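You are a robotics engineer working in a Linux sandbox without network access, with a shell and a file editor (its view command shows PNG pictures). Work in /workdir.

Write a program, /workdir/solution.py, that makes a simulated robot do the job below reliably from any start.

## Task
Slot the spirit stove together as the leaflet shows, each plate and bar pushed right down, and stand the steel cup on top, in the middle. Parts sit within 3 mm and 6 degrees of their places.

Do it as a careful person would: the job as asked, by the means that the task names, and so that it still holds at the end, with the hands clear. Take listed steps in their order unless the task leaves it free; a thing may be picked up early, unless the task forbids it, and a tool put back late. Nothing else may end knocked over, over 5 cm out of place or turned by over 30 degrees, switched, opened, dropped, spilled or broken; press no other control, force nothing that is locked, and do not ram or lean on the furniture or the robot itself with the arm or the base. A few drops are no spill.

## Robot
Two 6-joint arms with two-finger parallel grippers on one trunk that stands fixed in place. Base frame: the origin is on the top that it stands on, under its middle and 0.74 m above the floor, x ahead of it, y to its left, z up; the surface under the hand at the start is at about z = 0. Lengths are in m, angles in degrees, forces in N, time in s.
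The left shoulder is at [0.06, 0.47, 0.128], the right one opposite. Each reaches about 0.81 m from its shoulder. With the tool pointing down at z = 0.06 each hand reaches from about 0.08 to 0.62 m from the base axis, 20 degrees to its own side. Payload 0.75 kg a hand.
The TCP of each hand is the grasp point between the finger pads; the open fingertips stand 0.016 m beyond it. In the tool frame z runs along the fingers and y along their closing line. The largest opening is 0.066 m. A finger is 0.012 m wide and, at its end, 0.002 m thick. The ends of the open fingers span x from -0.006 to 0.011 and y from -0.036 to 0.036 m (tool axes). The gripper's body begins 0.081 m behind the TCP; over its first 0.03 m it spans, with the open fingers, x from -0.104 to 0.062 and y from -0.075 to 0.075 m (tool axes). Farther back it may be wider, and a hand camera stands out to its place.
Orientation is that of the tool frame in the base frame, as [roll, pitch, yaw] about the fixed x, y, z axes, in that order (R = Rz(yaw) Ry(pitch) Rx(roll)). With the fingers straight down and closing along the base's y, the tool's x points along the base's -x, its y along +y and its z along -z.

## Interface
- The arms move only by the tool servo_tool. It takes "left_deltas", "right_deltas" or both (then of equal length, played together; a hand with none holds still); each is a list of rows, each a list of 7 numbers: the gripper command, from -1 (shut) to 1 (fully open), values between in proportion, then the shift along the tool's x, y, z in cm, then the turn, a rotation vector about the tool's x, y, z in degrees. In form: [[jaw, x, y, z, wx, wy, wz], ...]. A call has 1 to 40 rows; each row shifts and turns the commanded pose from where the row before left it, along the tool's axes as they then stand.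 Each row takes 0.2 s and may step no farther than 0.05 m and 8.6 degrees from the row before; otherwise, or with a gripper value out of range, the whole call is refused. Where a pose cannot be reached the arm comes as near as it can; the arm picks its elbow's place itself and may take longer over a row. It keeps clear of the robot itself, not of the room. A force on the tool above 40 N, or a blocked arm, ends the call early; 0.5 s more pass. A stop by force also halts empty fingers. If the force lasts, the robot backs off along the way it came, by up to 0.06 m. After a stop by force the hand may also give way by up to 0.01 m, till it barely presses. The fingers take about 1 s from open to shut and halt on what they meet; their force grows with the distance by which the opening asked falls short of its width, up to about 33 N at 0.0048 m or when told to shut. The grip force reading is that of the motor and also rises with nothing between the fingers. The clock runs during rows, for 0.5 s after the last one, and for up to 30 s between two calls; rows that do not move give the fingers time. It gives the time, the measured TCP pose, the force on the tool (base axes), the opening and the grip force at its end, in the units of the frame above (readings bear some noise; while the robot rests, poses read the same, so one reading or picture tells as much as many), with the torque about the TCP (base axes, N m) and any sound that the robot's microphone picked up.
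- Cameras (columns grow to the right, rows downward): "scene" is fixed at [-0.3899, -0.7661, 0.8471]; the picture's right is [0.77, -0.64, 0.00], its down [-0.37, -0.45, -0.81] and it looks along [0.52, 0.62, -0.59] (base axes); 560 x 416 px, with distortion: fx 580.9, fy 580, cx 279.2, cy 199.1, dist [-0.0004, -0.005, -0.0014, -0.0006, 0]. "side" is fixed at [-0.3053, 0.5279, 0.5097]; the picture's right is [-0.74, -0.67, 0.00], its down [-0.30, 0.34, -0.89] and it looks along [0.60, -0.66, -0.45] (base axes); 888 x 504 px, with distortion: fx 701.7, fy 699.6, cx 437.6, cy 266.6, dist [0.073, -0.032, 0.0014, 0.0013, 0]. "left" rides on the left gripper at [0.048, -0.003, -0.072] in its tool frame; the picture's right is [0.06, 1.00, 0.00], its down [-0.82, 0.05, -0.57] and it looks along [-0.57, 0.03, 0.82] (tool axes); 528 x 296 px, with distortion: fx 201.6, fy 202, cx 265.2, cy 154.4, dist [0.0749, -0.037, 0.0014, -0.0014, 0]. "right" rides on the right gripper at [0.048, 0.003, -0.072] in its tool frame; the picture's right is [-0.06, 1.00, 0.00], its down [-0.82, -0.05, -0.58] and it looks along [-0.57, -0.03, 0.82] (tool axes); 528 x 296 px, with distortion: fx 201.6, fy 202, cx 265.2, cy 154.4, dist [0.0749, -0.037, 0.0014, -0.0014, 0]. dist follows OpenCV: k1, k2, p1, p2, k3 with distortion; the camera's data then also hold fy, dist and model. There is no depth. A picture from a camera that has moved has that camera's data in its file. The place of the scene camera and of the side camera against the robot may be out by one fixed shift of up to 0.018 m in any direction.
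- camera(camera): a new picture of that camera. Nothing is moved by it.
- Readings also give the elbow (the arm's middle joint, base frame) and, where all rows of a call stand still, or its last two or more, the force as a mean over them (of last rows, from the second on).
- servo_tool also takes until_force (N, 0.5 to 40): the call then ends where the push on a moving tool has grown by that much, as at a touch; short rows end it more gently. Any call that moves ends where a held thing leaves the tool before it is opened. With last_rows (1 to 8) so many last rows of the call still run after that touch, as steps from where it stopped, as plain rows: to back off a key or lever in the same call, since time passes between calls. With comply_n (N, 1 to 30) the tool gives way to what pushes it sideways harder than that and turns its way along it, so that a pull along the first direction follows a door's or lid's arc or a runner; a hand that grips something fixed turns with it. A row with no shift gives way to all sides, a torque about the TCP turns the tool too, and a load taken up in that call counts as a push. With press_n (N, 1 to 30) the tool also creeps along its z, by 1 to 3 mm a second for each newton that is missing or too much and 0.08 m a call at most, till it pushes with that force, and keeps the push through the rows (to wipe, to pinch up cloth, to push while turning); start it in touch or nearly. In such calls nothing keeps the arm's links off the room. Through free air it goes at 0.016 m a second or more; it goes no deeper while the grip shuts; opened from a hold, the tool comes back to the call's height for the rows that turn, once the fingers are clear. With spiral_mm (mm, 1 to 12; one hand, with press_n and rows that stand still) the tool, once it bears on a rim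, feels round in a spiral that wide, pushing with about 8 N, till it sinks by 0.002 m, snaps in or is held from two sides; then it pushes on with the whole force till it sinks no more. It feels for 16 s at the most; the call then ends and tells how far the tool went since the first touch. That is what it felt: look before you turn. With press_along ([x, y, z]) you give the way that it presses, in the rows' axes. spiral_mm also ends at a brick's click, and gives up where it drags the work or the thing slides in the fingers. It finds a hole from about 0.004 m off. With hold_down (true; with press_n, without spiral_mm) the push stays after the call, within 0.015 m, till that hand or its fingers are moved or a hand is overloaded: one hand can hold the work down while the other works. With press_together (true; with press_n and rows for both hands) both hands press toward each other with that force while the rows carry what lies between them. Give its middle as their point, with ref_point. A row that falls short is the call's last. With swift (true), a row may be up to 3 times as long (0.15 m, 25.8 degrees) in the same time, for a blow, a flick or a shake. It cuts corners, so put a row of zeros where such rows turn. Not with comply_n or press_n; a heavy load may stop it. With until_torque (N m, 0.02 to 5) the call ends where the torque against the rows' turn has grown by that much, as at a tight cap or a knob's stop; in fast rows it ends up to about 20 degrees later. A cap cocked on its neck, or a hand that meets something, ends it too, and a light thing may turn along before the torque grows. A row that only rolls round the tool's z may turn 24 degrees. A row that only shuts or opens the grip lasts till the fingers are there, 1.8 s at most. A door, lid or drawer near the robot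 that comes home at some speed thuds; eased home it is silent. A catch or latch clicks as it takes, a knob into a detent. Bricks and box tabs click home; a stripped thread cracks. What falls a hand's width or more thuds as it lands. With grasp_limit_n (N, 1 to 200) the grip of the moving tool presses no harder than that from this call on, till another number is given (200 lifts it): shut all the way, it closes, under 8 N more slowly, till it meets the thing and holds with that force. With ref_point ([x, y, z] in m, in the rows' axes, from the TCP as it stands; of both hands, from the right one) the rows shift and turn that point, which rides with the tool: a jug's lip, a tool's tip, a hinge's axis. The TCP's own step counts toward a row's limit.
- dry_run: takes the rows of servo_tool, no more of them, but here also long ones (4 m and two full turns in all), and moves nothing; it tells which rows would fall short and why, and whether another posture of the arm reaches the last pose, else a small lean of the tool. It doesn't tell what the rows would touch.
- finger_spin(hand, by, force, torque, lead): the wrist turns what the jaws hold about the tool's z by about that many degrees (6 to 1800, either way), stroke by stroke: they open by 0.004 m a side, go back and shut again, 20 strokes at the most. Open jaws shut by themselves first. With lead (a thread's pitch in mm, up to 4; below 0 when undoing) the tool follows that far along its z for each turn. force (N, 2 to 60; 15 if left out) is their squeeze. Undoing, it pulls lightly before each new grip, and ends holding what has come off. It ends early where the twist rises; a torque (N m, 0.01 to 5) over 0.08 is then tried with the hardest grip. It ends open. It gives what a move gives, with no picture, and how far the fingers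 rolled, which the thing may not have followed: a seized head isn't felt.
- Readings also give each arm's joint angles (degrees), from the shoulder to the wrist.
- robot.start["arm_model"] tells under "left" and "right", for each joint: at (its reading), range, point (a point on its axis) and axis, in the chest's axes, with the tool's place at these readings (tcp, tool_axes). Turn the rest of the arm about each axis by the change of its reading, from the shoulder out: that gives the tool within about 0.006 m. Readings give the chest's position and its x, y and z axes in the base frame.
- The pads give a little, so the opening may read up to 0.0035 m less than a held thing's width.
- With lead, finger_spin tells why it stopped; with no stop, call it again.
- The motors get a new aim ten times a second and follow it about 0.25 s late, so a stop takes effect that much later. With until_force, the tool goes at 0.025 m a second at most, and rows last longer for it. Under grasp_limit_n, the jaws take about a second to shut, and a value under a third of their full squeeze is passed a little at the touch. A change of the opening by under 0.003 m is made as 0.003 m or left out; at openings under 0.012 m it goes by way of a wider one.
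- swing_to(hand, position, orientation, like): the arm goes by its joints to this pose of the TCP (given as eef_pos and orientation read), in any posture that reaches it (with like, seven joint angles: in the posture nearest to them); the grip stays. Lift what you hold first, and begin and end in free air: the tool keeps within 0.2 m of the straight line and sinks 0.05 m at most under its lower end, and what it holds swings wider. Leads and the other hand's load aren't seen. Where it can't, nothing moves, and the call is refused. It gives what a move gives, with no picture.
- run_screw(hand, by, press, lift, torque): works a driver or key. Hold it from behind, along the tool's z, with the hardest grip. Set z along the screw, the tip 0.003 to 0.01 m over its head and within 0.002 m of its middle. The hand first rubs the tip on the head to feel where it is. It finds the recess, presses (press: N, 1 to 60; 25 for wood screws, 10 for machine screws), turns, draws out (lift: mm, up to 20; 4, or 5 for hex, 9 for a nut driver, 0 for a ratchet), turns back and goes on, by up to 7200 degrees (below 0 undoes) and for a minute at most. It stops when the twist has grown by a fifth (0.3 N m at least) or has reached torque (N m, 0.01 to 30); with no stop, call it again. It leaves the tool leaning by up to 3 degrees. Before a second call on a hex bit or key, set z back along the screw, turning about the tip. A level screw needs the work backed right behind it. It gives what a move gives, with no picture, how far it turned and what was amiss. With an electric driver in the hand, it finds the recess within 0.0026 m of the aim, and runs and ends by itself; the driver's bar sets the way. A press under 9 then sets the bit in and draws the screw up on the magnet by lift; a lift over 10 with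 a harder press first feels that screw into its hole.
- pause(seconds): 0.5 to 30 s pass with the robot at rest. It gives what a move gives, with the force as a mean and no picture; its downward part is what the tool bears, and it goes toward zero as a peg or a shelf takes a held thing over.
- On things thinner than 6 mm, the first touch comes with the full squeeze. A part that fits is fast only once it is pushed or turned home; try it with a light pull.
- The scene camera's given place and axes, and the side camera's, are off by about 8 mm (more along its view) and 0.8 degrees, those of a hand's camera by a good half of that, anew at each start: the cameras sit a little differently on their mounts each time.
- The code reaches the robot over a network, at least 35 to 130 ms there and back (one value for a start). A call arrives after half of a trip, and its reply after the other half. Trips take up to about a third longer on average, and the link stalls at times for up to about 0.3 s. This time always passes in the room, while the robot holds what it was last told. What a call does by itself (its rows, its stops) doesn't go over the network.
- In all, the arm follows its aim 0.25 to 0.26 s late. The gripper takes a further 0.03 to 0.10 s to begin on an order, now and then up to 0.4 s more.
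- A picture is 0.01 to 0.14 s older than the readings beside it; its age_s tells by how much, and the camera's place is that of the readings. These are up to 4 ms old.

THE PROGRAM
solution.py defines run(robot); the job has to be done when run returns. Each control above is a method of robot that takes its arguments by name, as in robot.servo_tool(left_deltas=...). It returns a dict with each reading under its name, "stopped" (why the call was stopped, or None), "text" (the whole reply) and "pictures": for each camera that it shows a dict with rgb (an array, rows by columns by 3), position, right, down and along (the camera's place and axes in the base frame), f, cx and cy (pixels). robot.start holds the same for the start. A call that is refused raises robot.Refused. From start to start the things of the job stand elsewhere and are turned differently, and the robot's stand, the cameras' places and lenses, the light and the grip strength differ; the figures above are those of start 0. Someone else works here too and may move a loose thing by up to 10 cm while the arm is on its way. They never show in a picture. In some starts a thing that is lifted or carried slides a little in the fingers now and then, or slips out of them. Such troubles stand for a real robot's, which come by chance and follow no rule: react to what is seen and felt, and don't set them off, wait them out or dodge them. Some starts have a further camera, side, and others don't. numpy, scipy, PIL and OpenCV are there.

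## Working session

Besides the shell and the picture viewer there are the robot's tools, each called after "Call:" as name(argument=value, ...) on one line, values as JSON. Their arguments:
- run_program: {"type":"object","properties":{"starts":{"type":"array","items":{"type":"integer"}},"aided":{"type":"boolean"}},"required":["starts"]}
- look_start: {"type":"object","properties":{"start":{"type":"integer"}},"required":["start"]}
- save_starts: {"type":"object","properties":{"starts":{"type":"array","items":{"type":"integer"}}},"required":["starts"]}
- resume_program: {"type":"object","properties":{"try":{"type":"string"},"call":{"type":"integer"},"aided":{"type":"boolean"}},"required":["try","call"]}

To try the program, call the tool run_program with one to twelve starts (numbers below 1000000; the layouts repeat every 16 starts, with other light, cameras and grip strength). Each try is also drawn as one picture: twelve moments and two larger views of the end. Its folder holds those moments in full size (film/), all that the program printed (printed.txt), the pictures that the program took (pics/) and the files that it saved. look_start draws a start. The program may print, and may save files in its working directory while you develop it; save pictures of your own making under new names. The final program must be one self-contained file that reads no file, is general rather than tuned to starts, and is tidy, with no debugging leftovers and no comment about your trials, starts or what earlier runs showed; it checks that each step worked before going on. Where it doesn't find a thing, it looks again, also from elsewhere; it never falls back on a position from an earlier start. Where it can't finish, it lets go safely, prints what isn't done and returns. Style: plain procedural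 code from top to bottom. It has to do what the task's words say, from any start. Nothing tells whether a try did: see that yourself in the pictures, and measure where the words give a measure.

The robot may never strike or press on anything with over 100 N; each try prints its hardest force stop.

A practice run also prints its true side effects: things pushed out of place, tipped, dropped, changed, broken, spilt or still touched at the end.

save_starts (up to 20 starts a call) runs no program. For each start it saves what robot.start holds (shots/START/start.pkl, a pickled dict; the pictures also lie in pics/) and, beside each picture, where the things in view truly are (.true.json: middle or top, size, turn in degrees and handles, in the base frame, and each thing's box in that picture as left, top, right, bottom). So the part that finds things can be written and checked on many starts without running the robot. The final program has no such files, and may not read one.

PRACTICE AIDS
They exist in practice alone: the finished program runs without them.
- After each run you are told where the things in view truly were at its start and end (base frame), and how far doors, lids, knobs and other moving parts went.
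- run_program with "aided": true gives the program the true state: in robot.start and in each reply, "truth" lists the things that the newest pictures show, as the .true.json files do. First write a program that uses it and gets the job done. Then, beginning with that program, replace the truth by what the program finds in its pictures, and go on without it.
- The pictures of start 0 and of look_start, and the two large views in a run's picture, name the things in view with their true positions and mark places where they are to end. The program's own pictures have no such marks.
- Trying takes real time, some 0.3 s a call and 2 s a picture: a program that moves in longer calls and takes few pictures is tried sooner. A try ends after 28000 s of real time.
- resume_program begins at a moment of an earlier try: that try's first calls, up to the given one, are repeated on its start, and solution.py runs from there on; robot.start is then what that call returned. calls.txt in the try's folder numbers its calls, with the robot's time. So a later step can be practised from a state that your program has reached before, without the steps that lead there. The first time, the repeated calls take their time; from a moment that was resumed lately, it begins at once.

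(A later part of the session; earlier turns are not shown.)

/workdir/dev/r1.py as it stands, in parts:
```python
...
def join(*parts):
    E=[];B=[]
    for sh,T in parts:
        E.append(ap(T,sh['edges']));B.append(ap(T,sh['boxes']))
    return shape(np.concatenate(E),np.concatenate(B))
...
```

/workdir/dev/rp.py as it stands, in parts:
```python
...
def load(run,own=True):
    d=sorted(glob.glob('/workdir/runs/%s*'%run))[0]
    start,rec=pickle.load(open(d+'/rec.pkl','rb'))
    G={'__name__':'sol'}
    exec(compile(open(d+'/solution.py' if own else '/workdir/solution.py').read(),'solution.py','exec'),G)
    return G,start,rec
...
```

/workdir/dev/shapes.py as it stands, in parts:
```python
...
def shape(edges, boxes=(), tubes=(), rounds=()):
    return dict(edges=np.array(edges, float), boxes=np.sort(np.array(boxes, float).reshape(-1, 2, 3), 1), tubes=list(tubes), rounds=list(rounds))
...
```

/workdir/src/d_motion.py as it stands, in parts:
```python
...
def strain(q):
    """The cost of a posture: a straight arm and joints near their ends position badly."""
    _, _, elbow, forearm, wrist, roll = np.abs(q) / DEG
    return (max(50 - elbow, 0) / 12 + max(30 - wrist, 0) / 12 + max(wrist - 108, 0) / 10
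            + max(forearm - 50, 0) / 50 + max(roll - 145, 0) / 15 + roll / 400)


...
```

```bash
cd /workdir && python3 - <<'E'
import json,glob
for s in range(16):
    f=glob.glob('shots/%d/**/*scene*.true.json'%s,recursive=True)
    t=json.load(open(f[0]));t=t['things'] if isinstance(t,dict) else t
    print(s,' | '.join('%s %d,%d,%d'%(x['name'].split()[-1],x['centre'][0]*1000,x['centre'][1]*1000,x['yaw']) for x in t if x['name'] in('stove pan','plate rest','spirit burner','flame ring','steel cup')))
E
```

```text
0 pan 250,16,-109 | burner 483,207,-16 | ring 394,64,-155 | cup 448,-224,-120 | rest 215,-235,-84 | rest 193,217,-105
1 pan 317,141,-99 | burner 400,342,-72 | ring 458,120,-33 | cup 463,-11,-4 | rest 285,-97,-103 | rest 243,351,-62
2 pan 229,6,119 | burner 176,262,-69 | ring 376,63,96 | cup 415,-122,-6 | rest 387,224,-95 | rest 291,-263,-71
3 pan 192,216,84 | burner 352,311,84 | ring 337,214,-117 | cup 400,111,-162 | rest 269,438,-83
4 pan 234,63,85 | burner 351,395,-177 | ring 370,216,143 | cup 404,24,-80 | rest 213,-124,-95 | rest 174,314,-84
5 pan 202,11,-83 | burner 451,179,166 | ring 368,72,-159 | cup 424,-179,65 | rest 279,-212,-89 | rest 239,225,-81
6 pan 172,201,149 | burner 382,276,-21 | ring 384,-115,4 | cup 383,74,-76 | rest 255,-25,-86 | rest 325,421,-112
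7 pan 173,13,153 | burner 362,10,-23 | ring 512,172,-85 | cup 442,-102,-56 | rest 272,216,-64 | rest 288,-238,-93
8 pan 321,-26,2 | burner 372,108,85 | ring 435,283,-42 | cup 427,-202,21 | rest 218,224,-106 | rest 274,-205,-90
9 pan 223,150,0 | burner 406,280,-14 | ring 260,-3,106 | cup 411,75,-10 | rest 267,-139,-85 | rest 250,353,-68
10 pan 239,132,-91 | burner 454,284,52 | ring 403,166,41 | cup 458,18,-65 | rest 293,-112,-67 | rest 211,322,-96
11 pan 268,5,-131 | burner 470,137,-112 | ring 484,-24,65 | cup 469,-218,109 | rest 315,213,-85 | rest 333,-255,-98
12 pan 220,91,173 | burner 464,306,87 | ring 432,172,-69 | cup 444,45,-96 | rest 294,-94,-68 | rest 262,271,-104
13 pan 177,231,-148 | burner 407,407,82 | ring 365,276,-102 | cup 388,138,-41 | rest 207,17,-54 | rest 289,437,-92
14 pan 220,101,-59 | burner 331,385,84 | ring 421,85,94 | cup 403,-79,31 | rest 174,-148,-102 | rest 171,302,-95
15 pan 232,173,87 | burner 455,380,112 | ring 472,241,18 | cup 396,72,87 | rest 290,-111,-76 | rest 281,395,-76
```

```bash
cd /workdir && ls runs/020_start7 runs/020_start7/film shots/7/pics
```

```text
runs/020_start7:
calls.txt
film
film.png
log.txt
pics
printed.txt
rec.pkl
solution.py

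runs/020_start7/film:
00_0s.png
01_17s.png
02_49s.png
03_69s.png
04_115s.png
05_134s.png
06_170s.png
07_203s.png
08_241s.png
09_282s.png
10_351s.png
11_400s.png

shots/7/pics:
000_left.json
000_left.png
000_left.true.json
000_right.json
000_right.png
000_right.true.json
000_scene.json
000_scene.png
000_scene.true.json
000_side.json
000_side.png
000_side.true.json
```

View /workdir/start0/pics/000_side.png

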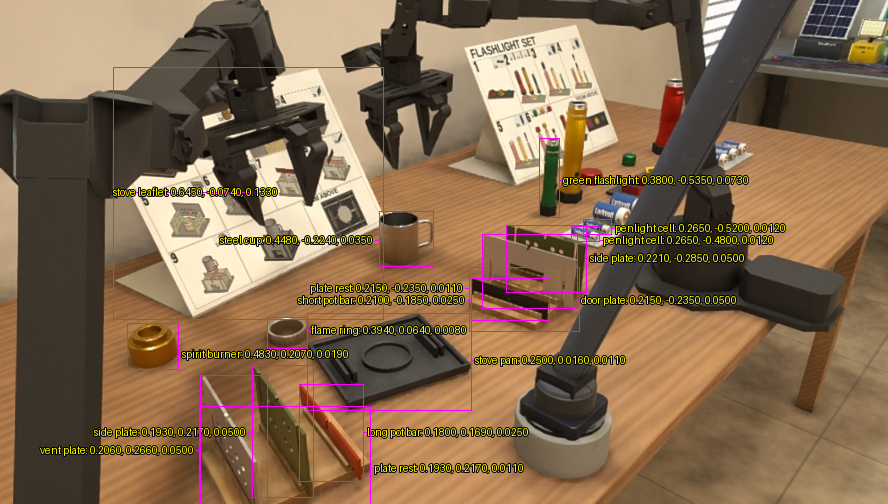

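```bash
cd /workdir && cat > dev/t19.py <<'E'
import json,numpy as np,cv2,sys
def draw(s,cam):
    im=cv2.imread('shots/%d/pics/000_%s.png'%(s,cam));j=json.load(open('shots/%d/pics/000_%s.json'%(s,cam)))
    R=np.array([j['right'],j['down'],j['along']]);p=np.array(j['position'])
    im=cv2.resize(im,None,fx=1.5,fy=1.5)
    def pr(P):
        c=(np.array(P)/1000-p)@R.T;return tuple((1.5*np.array([j['f']*c[0]/c[2]+j['cx'],j['f']*c[1]/c[2]+j['cy']])).astype(int))
    for x in(50,25,0,-50,-100,-150):
        cv2.line(im,pr((x,0,0)),pr((x,0,400)),(0,255,0) if x==0 else (255,255,0),1)
        cv2.putText(im,str(x),pr((x,0,0)),0,0.4,(0,0,255))
    for z in(0,100,200,300,400):
        cv2.line(im,pr((50,0,z)),pr((-150,0,z)),(0,255,255),1)
    return im
a=draw(0,'side');b=draw(0,'scene')
h=max(a.shape[0],b.shape[0])
cv2.imwrite('v/a.png',np.hstack([np.pad(x,((0,h-x.shape[0]),(0,0),(0,0))) for x in(a[:,600:],b)]))
E
python3 dev/t19.py
```

```text
(no output)
```

View /workdir/v/a.png

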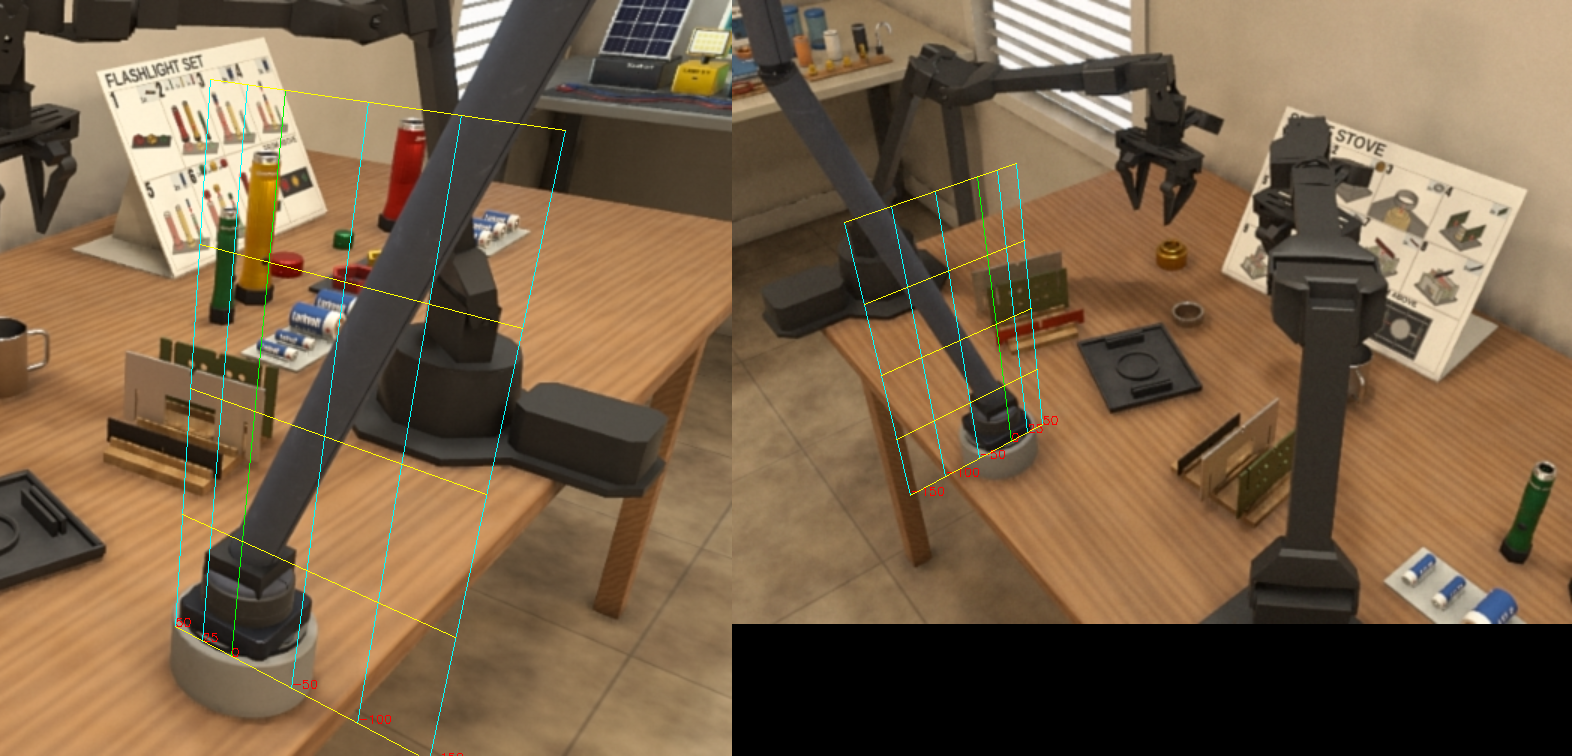

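```bash
cd /workdir && cat >> dev/t19.py <<'E'
ims=[cv2.resize(draw(s,'scene'),(560,416)) for s in(1,4,7,9,12,13)]
cv2.imwrite('v/a.png',np.vstack([np.hstack(ims[:3]),np.hstack(ims[3:])]))
import pickle
for s in range(16):
    st=pickle.load(open('shots/%d/start.pkl'%s,'rb'));print(s,st['chest position'],st['arm_model']['left']['point'][1],st['arm_model']['right']['point'][1],list(st['pictures']))
E
python3 dev/t19.py
```

```text
0 [-0.0, 0.0001, 0.1278] [0.06, 0.47, 0.0] [0.06, -0.47, 0.0] ['scene', 'right', 'left', 'side']
1 [-0.0001, -0.0001, 0.1281] [0.06, 0.47, 0.0] [0.06, -0.47, 0.0] ['scene', 'right', 'left', 'side']
2 [0.0002, -0.0001, 0.128] [0.06, 0.47, 0.0] [0.06, -0.47, 0.0] ['scene', 'right', 'left', 'side']
3 [-0.0001, -0.0001, 0.1281] [0.06, 0.47, 0.0] [0.06, -0.47, 0.0] ['scene', 'right', 'left', 'side']
4 [-0.0001, 0.0, 0.1282] [0.06, 0.47, 0.0] [0.06, -0.47, 0.0] ['scene', 'right', 'left', 'side']
5 [-0.0, -0.0001, 0.1278] [0.06, 0.47, 0.0] [0.06, -0.47, 0.0] ['scene', 'right', 'left', 'side']
6 [-0.0001, -0.0, 0.128] [0.06, 0.47, 0.0] [0.06, -0.47, 0.0] ['scene', 'right', 'left', 'side']
7 [0.0, 0.0001, 0.1279] [0.06, 0.47, 0.0] [0.06, -0.47, 0.0] ['scene', 'right', 'left', 'side']
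8 [0.0001, 0.0001, 0.1279] [0.06, 0.47, 0.0] [0.06, -0.47, 0.0] ['scene', 'right', 'left', 'side']
9 [-0.0001, 0.0001, 0.1281] [0.06, 0.47, 0.0] [0.06, -0.47, 0.0] ['scene', 'right', 'left', 'side']
10 [0.0001, 0.0, 0.128] [0.06, 0.47, 0.0] [0.06, -0.47, 0.0] ['scene', 'right', 'left', 'side']
11 [-0.0001, -0.0, 0.1279] [0.06, 0.47, 0.0] [0.06, -0.47, 0.0] ['scene', 'right', 'left', 'side']
12 [0.0001, -0.0001, 0.1278] [0.06, 0.47, 0.0] [0.06, -0.47, 0.0] ['scene', 'right', 'left', 'side']
13 [-0.0001, -0.0001, 0.1281] [0.06, 0.47, 0.0] [0.06, -0.47, 0.0] ['scene', 'right', 'left', 'side']
14 [0.0, 0.0, 0.1278] [0.06, 0.47, 0.0] [0.06, -0.47, 0.0] ['scene', 'right', 'left', 'side']
15 [0.0002, -0.0001, 0.128] [0.06, 0.47, 0.0] [0.06, -0.47, 0.0] ['scene', 'right', 'left', 'side']
```

View /workdir/v/a.png

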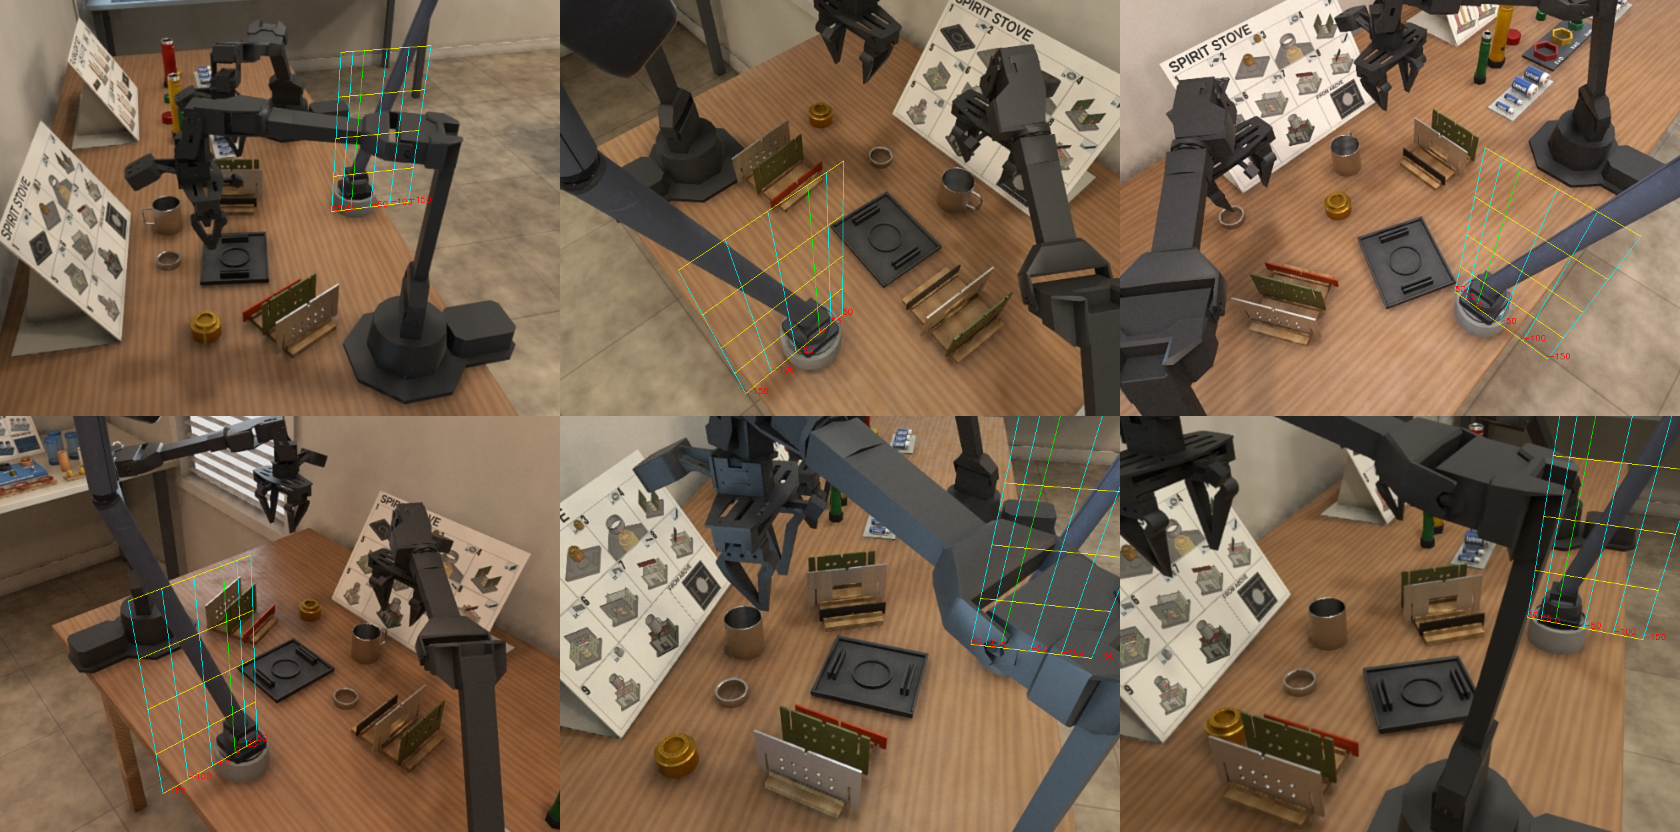

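```bash
cd /workdir && sed -n 200,236p runs/020_start7/log.txt | cut -c1-200; grep -h -B6 "jaws .* 0 ->" runs/020_start{6,8,9,10}/log.txt | grep -v "fit\|TRUE" | grep -B1 "jaws" | grep -v "^--" | cut -c1-150 | head -90
```

```text
 48   81.1 plan burner cost 0.2 left left [ 0.  0. 16.]/0
 48   81.1 > take burner
 49  114.7   travel left q [-57.5  44.6  43.7   1.6  90.9   6.9] at [363.3   7.2 103.2] err [ 0.6  0.5 -3.4]
 51  115.8     fit left/burner share 0.75 len 1258 tw [-0.   0.2 -0.9 -0.9  0.1 -1.9] chi 1
 52  117.4     steer left z 75.6 err [-0.7 -1.3 -7.5] rot [ 0.5  0.3 -0. ] Fz 1.0 w 66.0
 54  118.5     fit left/burner share 0.73 len 1616 tw [ 0.1  0.  -0.3  0.3  0.1 -0.4] chi 1
 55  119.7     steer left z 65.6 err [-0.8 -0.4 -1.6] rot [ 0.1  0.2 -0.2] Fz 1.2 w 66.0
 56  120.7     nudge left [ 0.8  0.4 -6.4] got [-0.1 -0.  -4.2] rot [-0.3 -0.3  0. ] z 59.9 Fz 1.4 w 66.0
 57  121.9     nudge left [  0.2   0.2 -17.2] got [ 0.7 -0.5 -9.3] rot [-0.6 -0.4 -0. ] z 50.5 Fz 1.5 w 66.0
 58  123.3     nudge left [ -0.    0.5 -18.8] got [ 2.1 -1.1 -9.4] rot [-0.9 -0.5  0.1] z 41.1 Fz 4.3 w 66.0
 59  124.3     nudge left [ 0.   0.  -9.3] got [ 1.4 -2.2 -2.2] rot [-0.7 -0.4  0. ] z 38.9 Fz 6.9 w 66.0
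 59  124.3 SETBACK the left fingers did not get to their place
 59  124.3 > recover
 60  125.4 > lift_clear left
 61  126.2     steer left z 43.1 err [-0.8  1.1 -2.3] rot [0.5 0.4 0.1] Fz -2.5 w 66.0
 62  127.3     steer left z 53.1 err [-0.6  1.6 -8.8] rot [ 0.4  0.4 -0.1] Fz -6.6 w 66.0
 63  129.0     steer left z 88.1 err [-0.2  0.1 -2. ] rot [0.4 0.3 0.2] Fz -9.0 w 66.0
 63  129.0 > lift_clear right
 63  129.0 plan burner cost 0.2 left left [ 0.  0. 16.]/0
 63  129.0 > take burner
 64  130.5   travel left q [-57.4  44.8  43.9   1.7  90.6  -6.9] at [365.    7.8 116.5] err [1.6 0.6 9.9]
 66  131.6     fit left/burner share 0.74 len 1216 tw [ 0.  -0.2  0.1  0.  -0.2 -0.3] chi 1
 67  133.3     steer left z 75.6 err [-0.1 -0.3  3.1] rot [-0.7 -0.2  0.1] Fz 6.1 w 66.0
 69  134.3     fit left/burner share 0.75 len 1516 tw [ 0.1  0.  -0.  -0.   0.2 -0.3] chi 0
 70  135.8     nudge left [  0.6   0.3 -11.6] got [ 0.7 -0.8 -9.9] rot [-0.2 -0.1  0. ] z 67.3 Fz 6.2 w 66.0
 71  136.8     nudge left [-0.1  0.4 -9.6] got [ 0.2 -0.6 -9.1] rot [ 0.1  0.1 -0.1] z 58.2 Fz 6.4 w 66.0
 72  138.0     nudge left [ -0.1   0.6 -15.5] got [ -0.1   0.  -15.4] rot [-0.1 -0.1  0.1] z 42.8 Fz 6.8 w 66.0
 73  139.0     nudge left [ -0.1   0.6 -11.1] got [ -0.6   1.1 -11.2] rot [ 0. -0. -0.] z 31.5 Fz 5.5 w 66.0
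 74  140.5       TRUE spirit burner [361.   9.  19.] P [-81.8 169.3] yaw -23.0 tilt 0 [ 0. 38.]
 74  140.5   jaws left 0 -> 54.6
 75  141.3       TRUE spirit burner [360.  11.  21.] P [-83.1 167.5] yaw -23.0 tilt 1 [ 2. 40.]
 75  141.3     steer left z 36.0 err [-1.   1.4 -3.1] rot [ 0.5  0.3 -0. ] Fz -3.1 w 54.6
 76  142.3       TRUE spirit burner [360.  11.  25.] P [-83.1 167.5] yaw -23.0 tilt 1 [ 5. 45.]
 76  142.3     steer left z 46.0 err [-1.2  1.2 -9.1] rot [0.7 0.6 0. ] Fz -8.7 w 54.6
 77  143.9       TRUE spirit burner [361.   9.  67.] P [-81.8 169.3] yaw -23.0 tilt 0 [48. 86.]
 77  143.9     steer left z 81.0 err [-0.6 -0.  -2. ] rot [ 0.2  0.2 -0.1] Fz -10.0 w 54.6
 77  143.9 plan burner cost 0.0 left left [ 0.5 -0.  15.3]/1
 58  116.5     nudge left [ -0.    0.2 -10.1] got [-0.1  0.2 -9.7] rot [ 0.   0.  -0.1] z 31.8 Fz 5.9 w 65.9
 59  118.0   jaws left 0 -> 54.4
109  168.8     nudge right [-0.2 -0.3 -4.8] got [ 0.1 -0.1 -4.4] rot [ 0.  -0.1  0. ] z 22.5 Fz 6.0 w 65.9
110  170.4   jaws right 0 -> 49.3
158  224.8     nudge left [-0.   0.1 -9.9] got [-0.1 -0.4 -9.7] rot [-0.1  0.1 -0.3] z 84.6 Fz 6.6 w 26.0
159  225.9   jaws left 0 -> 2.7
212  288.6     nudge right [-0.4 -0.1 -9.4] got [ 0.4  0.5 -9.4] rot [-0.1 -0.1 -0.2] z 86.5 Fz 6.0 w 25.6
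213  289.8   jaws right 0 -> 2.3
270  351.1     nudge left [-0.5 -0.1 -9.5] got [-0.1  0.3 -8.8] rot [ 0.  -0.  -0.1] z 85.0 Fz 6.2 w 25.6
271  352.3   jaws left 0 -> 2.7
336  423.6     nudge left [ 0.  0. -5.] got [ 0.2 -0.4 -3.3] rot [-0.1 -0.1 -0.1] z 86.4 Fz 5.2 w 25.6
337  425.2   jaws left 0 -> 2.7
398  486.8     nudge left [-0.2  0.2 -6.2] got [-0.5  0.1 -7.1] rot [-0.   0.1 -0.3] z 39.9 Fz 6.8 w 25.6
399  488.0   jaws left 0 -> 2.1
452  548.4     nudge left [ 0.4  0.1 -6.7] got [ 0.4 -1.  -6.7] rot [-0.   0.  -0.1] z 41.0 Fz 5.0 w 26.0
453  549.6   jaws left 0 -> 2.1
509  612.5     nudge left [-0.1  0.1 -9.7] got [ 0.3 -0.6 -9.5] rot [-0.   0.  -0.1] z 65.8 Fz 6.2 w 26.0
510  613.7   jaws left 0 -> 2.5
 58  116.5     nudge left [ -0.5  -0.1 -10.7] got [ -0.9  -0.5 -10. ] rot [ 0.  -0.   0.1] z 33.8 Fz 5.6 w 65.9
 59  118.0   jaws left 0 -> 54.5
118  180.6     nudge left [-0.  -0.6 -4.4] got [-0.1 -0.  -5.9] rot [0.2 0.3 0. ] z 21.0 Fz 5.7 w 65.5
119  182.1   jaws left 0 -> 49.0
166  230.7     nudge left [-0.4  0.4 -9.3] got [-0.5  1.  -8.8] rot [ 0.  -0.   0.2] z 85.0 Fz 6.7 w 26.0
167  231.8   jaws left 0 -> 2.7
224  292.8     nudge right [ -0.1   0.1 -10. ] got [  1.8  -0.2 -10. ] rot [-0.  -0.  -0.1] z 86.0 Fz 6.4 w 26.0
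225  294.0   jaws right 0 -> 2.7
279  353.4     nudge left [-0.1  0.3 -8.5] got [ 0.   0.3 -7.5] rot [ 0.  -0.  -0.1] z 86.7 Fz 7.3 w 25.5
280  354.5   jaws left 0 -> 2.7
348  424.7     nudge right [-0.1 -0.4 -8.9] got [-0.4 -0.6 -7.9] rot [-0.  -0.  -0.1] z 85.5 Fz 7.1 w 25.6
349  425.8   jaws right 0 -> 2.5
412  491.3     nudge left [ 0.5  0.5 -4.2] got [-0.1  0.7 -3.6] rot [-0.  -0.  -0.2] z 41.1 Fz 6.4 w 25.6
413  492.5   jaws left 0 -> 1.7
471  563.2     nudge right [-0.1 -0.4 -6.7] got [-0.3 -0.1 -5.2] rot [-0.  -0.1 -0. ] z 42.4 Fz 6.5 w 25.5
472  564.4   jaws right 0 -> 1.7
528  622.6     nudge right [ -0.3   0.  -11.1] got [ -1.3   0.3 -11.6] rot [-0. -0.  0.] z 65.2 Fz 6.1 w 25.8
529  623.6   jaws right 0 -> 3.2
 58  117.4     nudge left [ 0.1 -0.1 -9.7] got [ 0.2 -0.2 -8.9] rot [-0.1 -0.  -0.1] z 32.3 Fz 6.7 w 66.1
 59  118.9   jaws left 0 -> 54.8
114  193.2     nudge left [ 0.3  0.3 -5. ] got [ 0.  -0.3 -4.6] rot [ 0. -0.  0.] z 20.8 Fz 4.9 w 66.1
115  194.8   jaws left 0 -> 48.7
162  245.2     nudge left [ 0.4  0.2 -8.4] got [ 0.6 -0.1 -7.9] rot [ 0.  -0.  -0.1] z 85.1 Fz 7.3 w 25.5
163  246.4   jaws left 0 -> 2.6
214  299.4     nudge right [-0.  -0.2 -9.8] got [ -0.2  -0.3 -10.9] rot [-0.1  0.   0. ] z 85.3 Fz 5.7 w 26.1
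215  300.5   jaws right 0 -> 2.3
273  364.3     nudge left [-0.4 -0.1 -8.9] got [ 0.1 -0.  -8.7] rot [-0.   0.1  0. ] z 84.9 Fz 8.9 w 25.8
274  365.4   jaws left 0 -> 2.6
343  437.4     nudge right [ 0.  0. -6.] got [-0.3  0.4 -5.7] rot [ 0.1 -0.2 -0. ] z 83.9 Fz 4.6 w 26.1
344  438.5   jaws right 0 -> 2.6
360  466.9     nudge left [  2.7  -0.5 -12.2] got [  3.4  -0.6 -12.3] rot [-0. -0.  0.] z 169.9 Fz 7.6 w 25.8
361  468.1   jaws left 0 -> 2.3
425  538.0     nudge left [-0.  -0.2 -6.9] got [ 0.6 -0.6 -6.9] rot [ 0.  -0.   0.1] z 41.1 Fz 7.2 w 26.1
426  539.2   jaws left 0 -> 2.0
478  595.3     nudge right [-0.3 -0.1 -5.7] got [ 0.1 -0.6 -4.8] rot [ 0.  -0.1 -0.1] z 43.7 Fz 5.5 w 26.1
479  596.3   jaws right 0 -> 2.0
543  665.7     nudge left [ 0.   0.  -5.5] got [-0.4  0.2 -3.8] rot [-0.1 -0.2  0. ] z 67.5 Fz 4.1 w 26.1
544  666.9   jaws left 0 -> 3.2
 58  122.5     nudge left [ -0.3   0.1 -10.8] got [ -0.9   0.1 -11.3] rot [0.  0.1 0.1] z 31.0 Fz 6.1 w 66.0
 59  124.0   jaws left 0 -> 54.7
106  175.6     nudge left [-0.3  0.2 -6.7] got [ 0.   0.2 -7.6] rot [-0.  -0.1  0.1] z 19.3 Fz 5.5 w 65.8
107  177.3   jaws left 0 -> 49.5
154  226.3     nudge left [  0.1  -0.1 -10.3] got [ -0.   -0.7 -10.4] rot [ 0.1 -0.1  0.2] z 84.4 Fz 6.9 w 26.0
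155  227.5   jaws left 0 -> 2.5
206  280.6     nudge right [ -0.4  -0.6 -16. ] got [  0.1   0.2 -14.3] rot [ 0.2 -0.1  0. ] z 85.5 Fz 5.1 w 26.0
207  281.8   jaws right 0 -> 2.5
267  352.4     nudge left [-0.   0.2 -9.3] got [ 0.7  0.  -8.5] rot [ 0.1 -0.   0.1] z 85.3 Fz 6.2 w 25.5
268  353.6   jaws left 0 -> 2.5
331  421.9     nudge right [ 0.1 -0.6 -8.7] got [-0.   0.7 -8.5] rot [ 0.  -0.1  0.2] z 86.6 Fz 6.5 w 25.5
332  423.1   jaws right 0 -> 2.1
397  496.7     nudge left [ 0.  -0.2 -5.5] got [ 0.2 -0.8 -4.3] rot [-0.1 -0.  -0. ] z 42.2 Fz 7.1 w 25.5
398  497.9   jaws left 0 -> 1.8
451  562.3     nudge left [-0.1  1.1 -7.3] got [ -1.1   2.1 -11.4] rot [0.4 0.1 0.1] z 35.8 Fz 3.5 w 26.0
452  563.3   jaws left 0 -> 12.9
453  564.3   jaws left 26 -> 26.0
454  565.1     steer left z 41.6 err [ 0.1  0.2 -3.1] rot [ 0.   0.1 -0.1] Fz -3.7 w 26.0
455  566.3   jaws left 0 -> 1.8
510  624.2     nudge left [-0.2  0.2 -9.5] got [ 0.5 -0.4 -9.6] rot [ 0.  -0.   0.1] z 67.1 Fz 6.3 w 26.0
511  625.4   jaws left 0 -> 3.2
```

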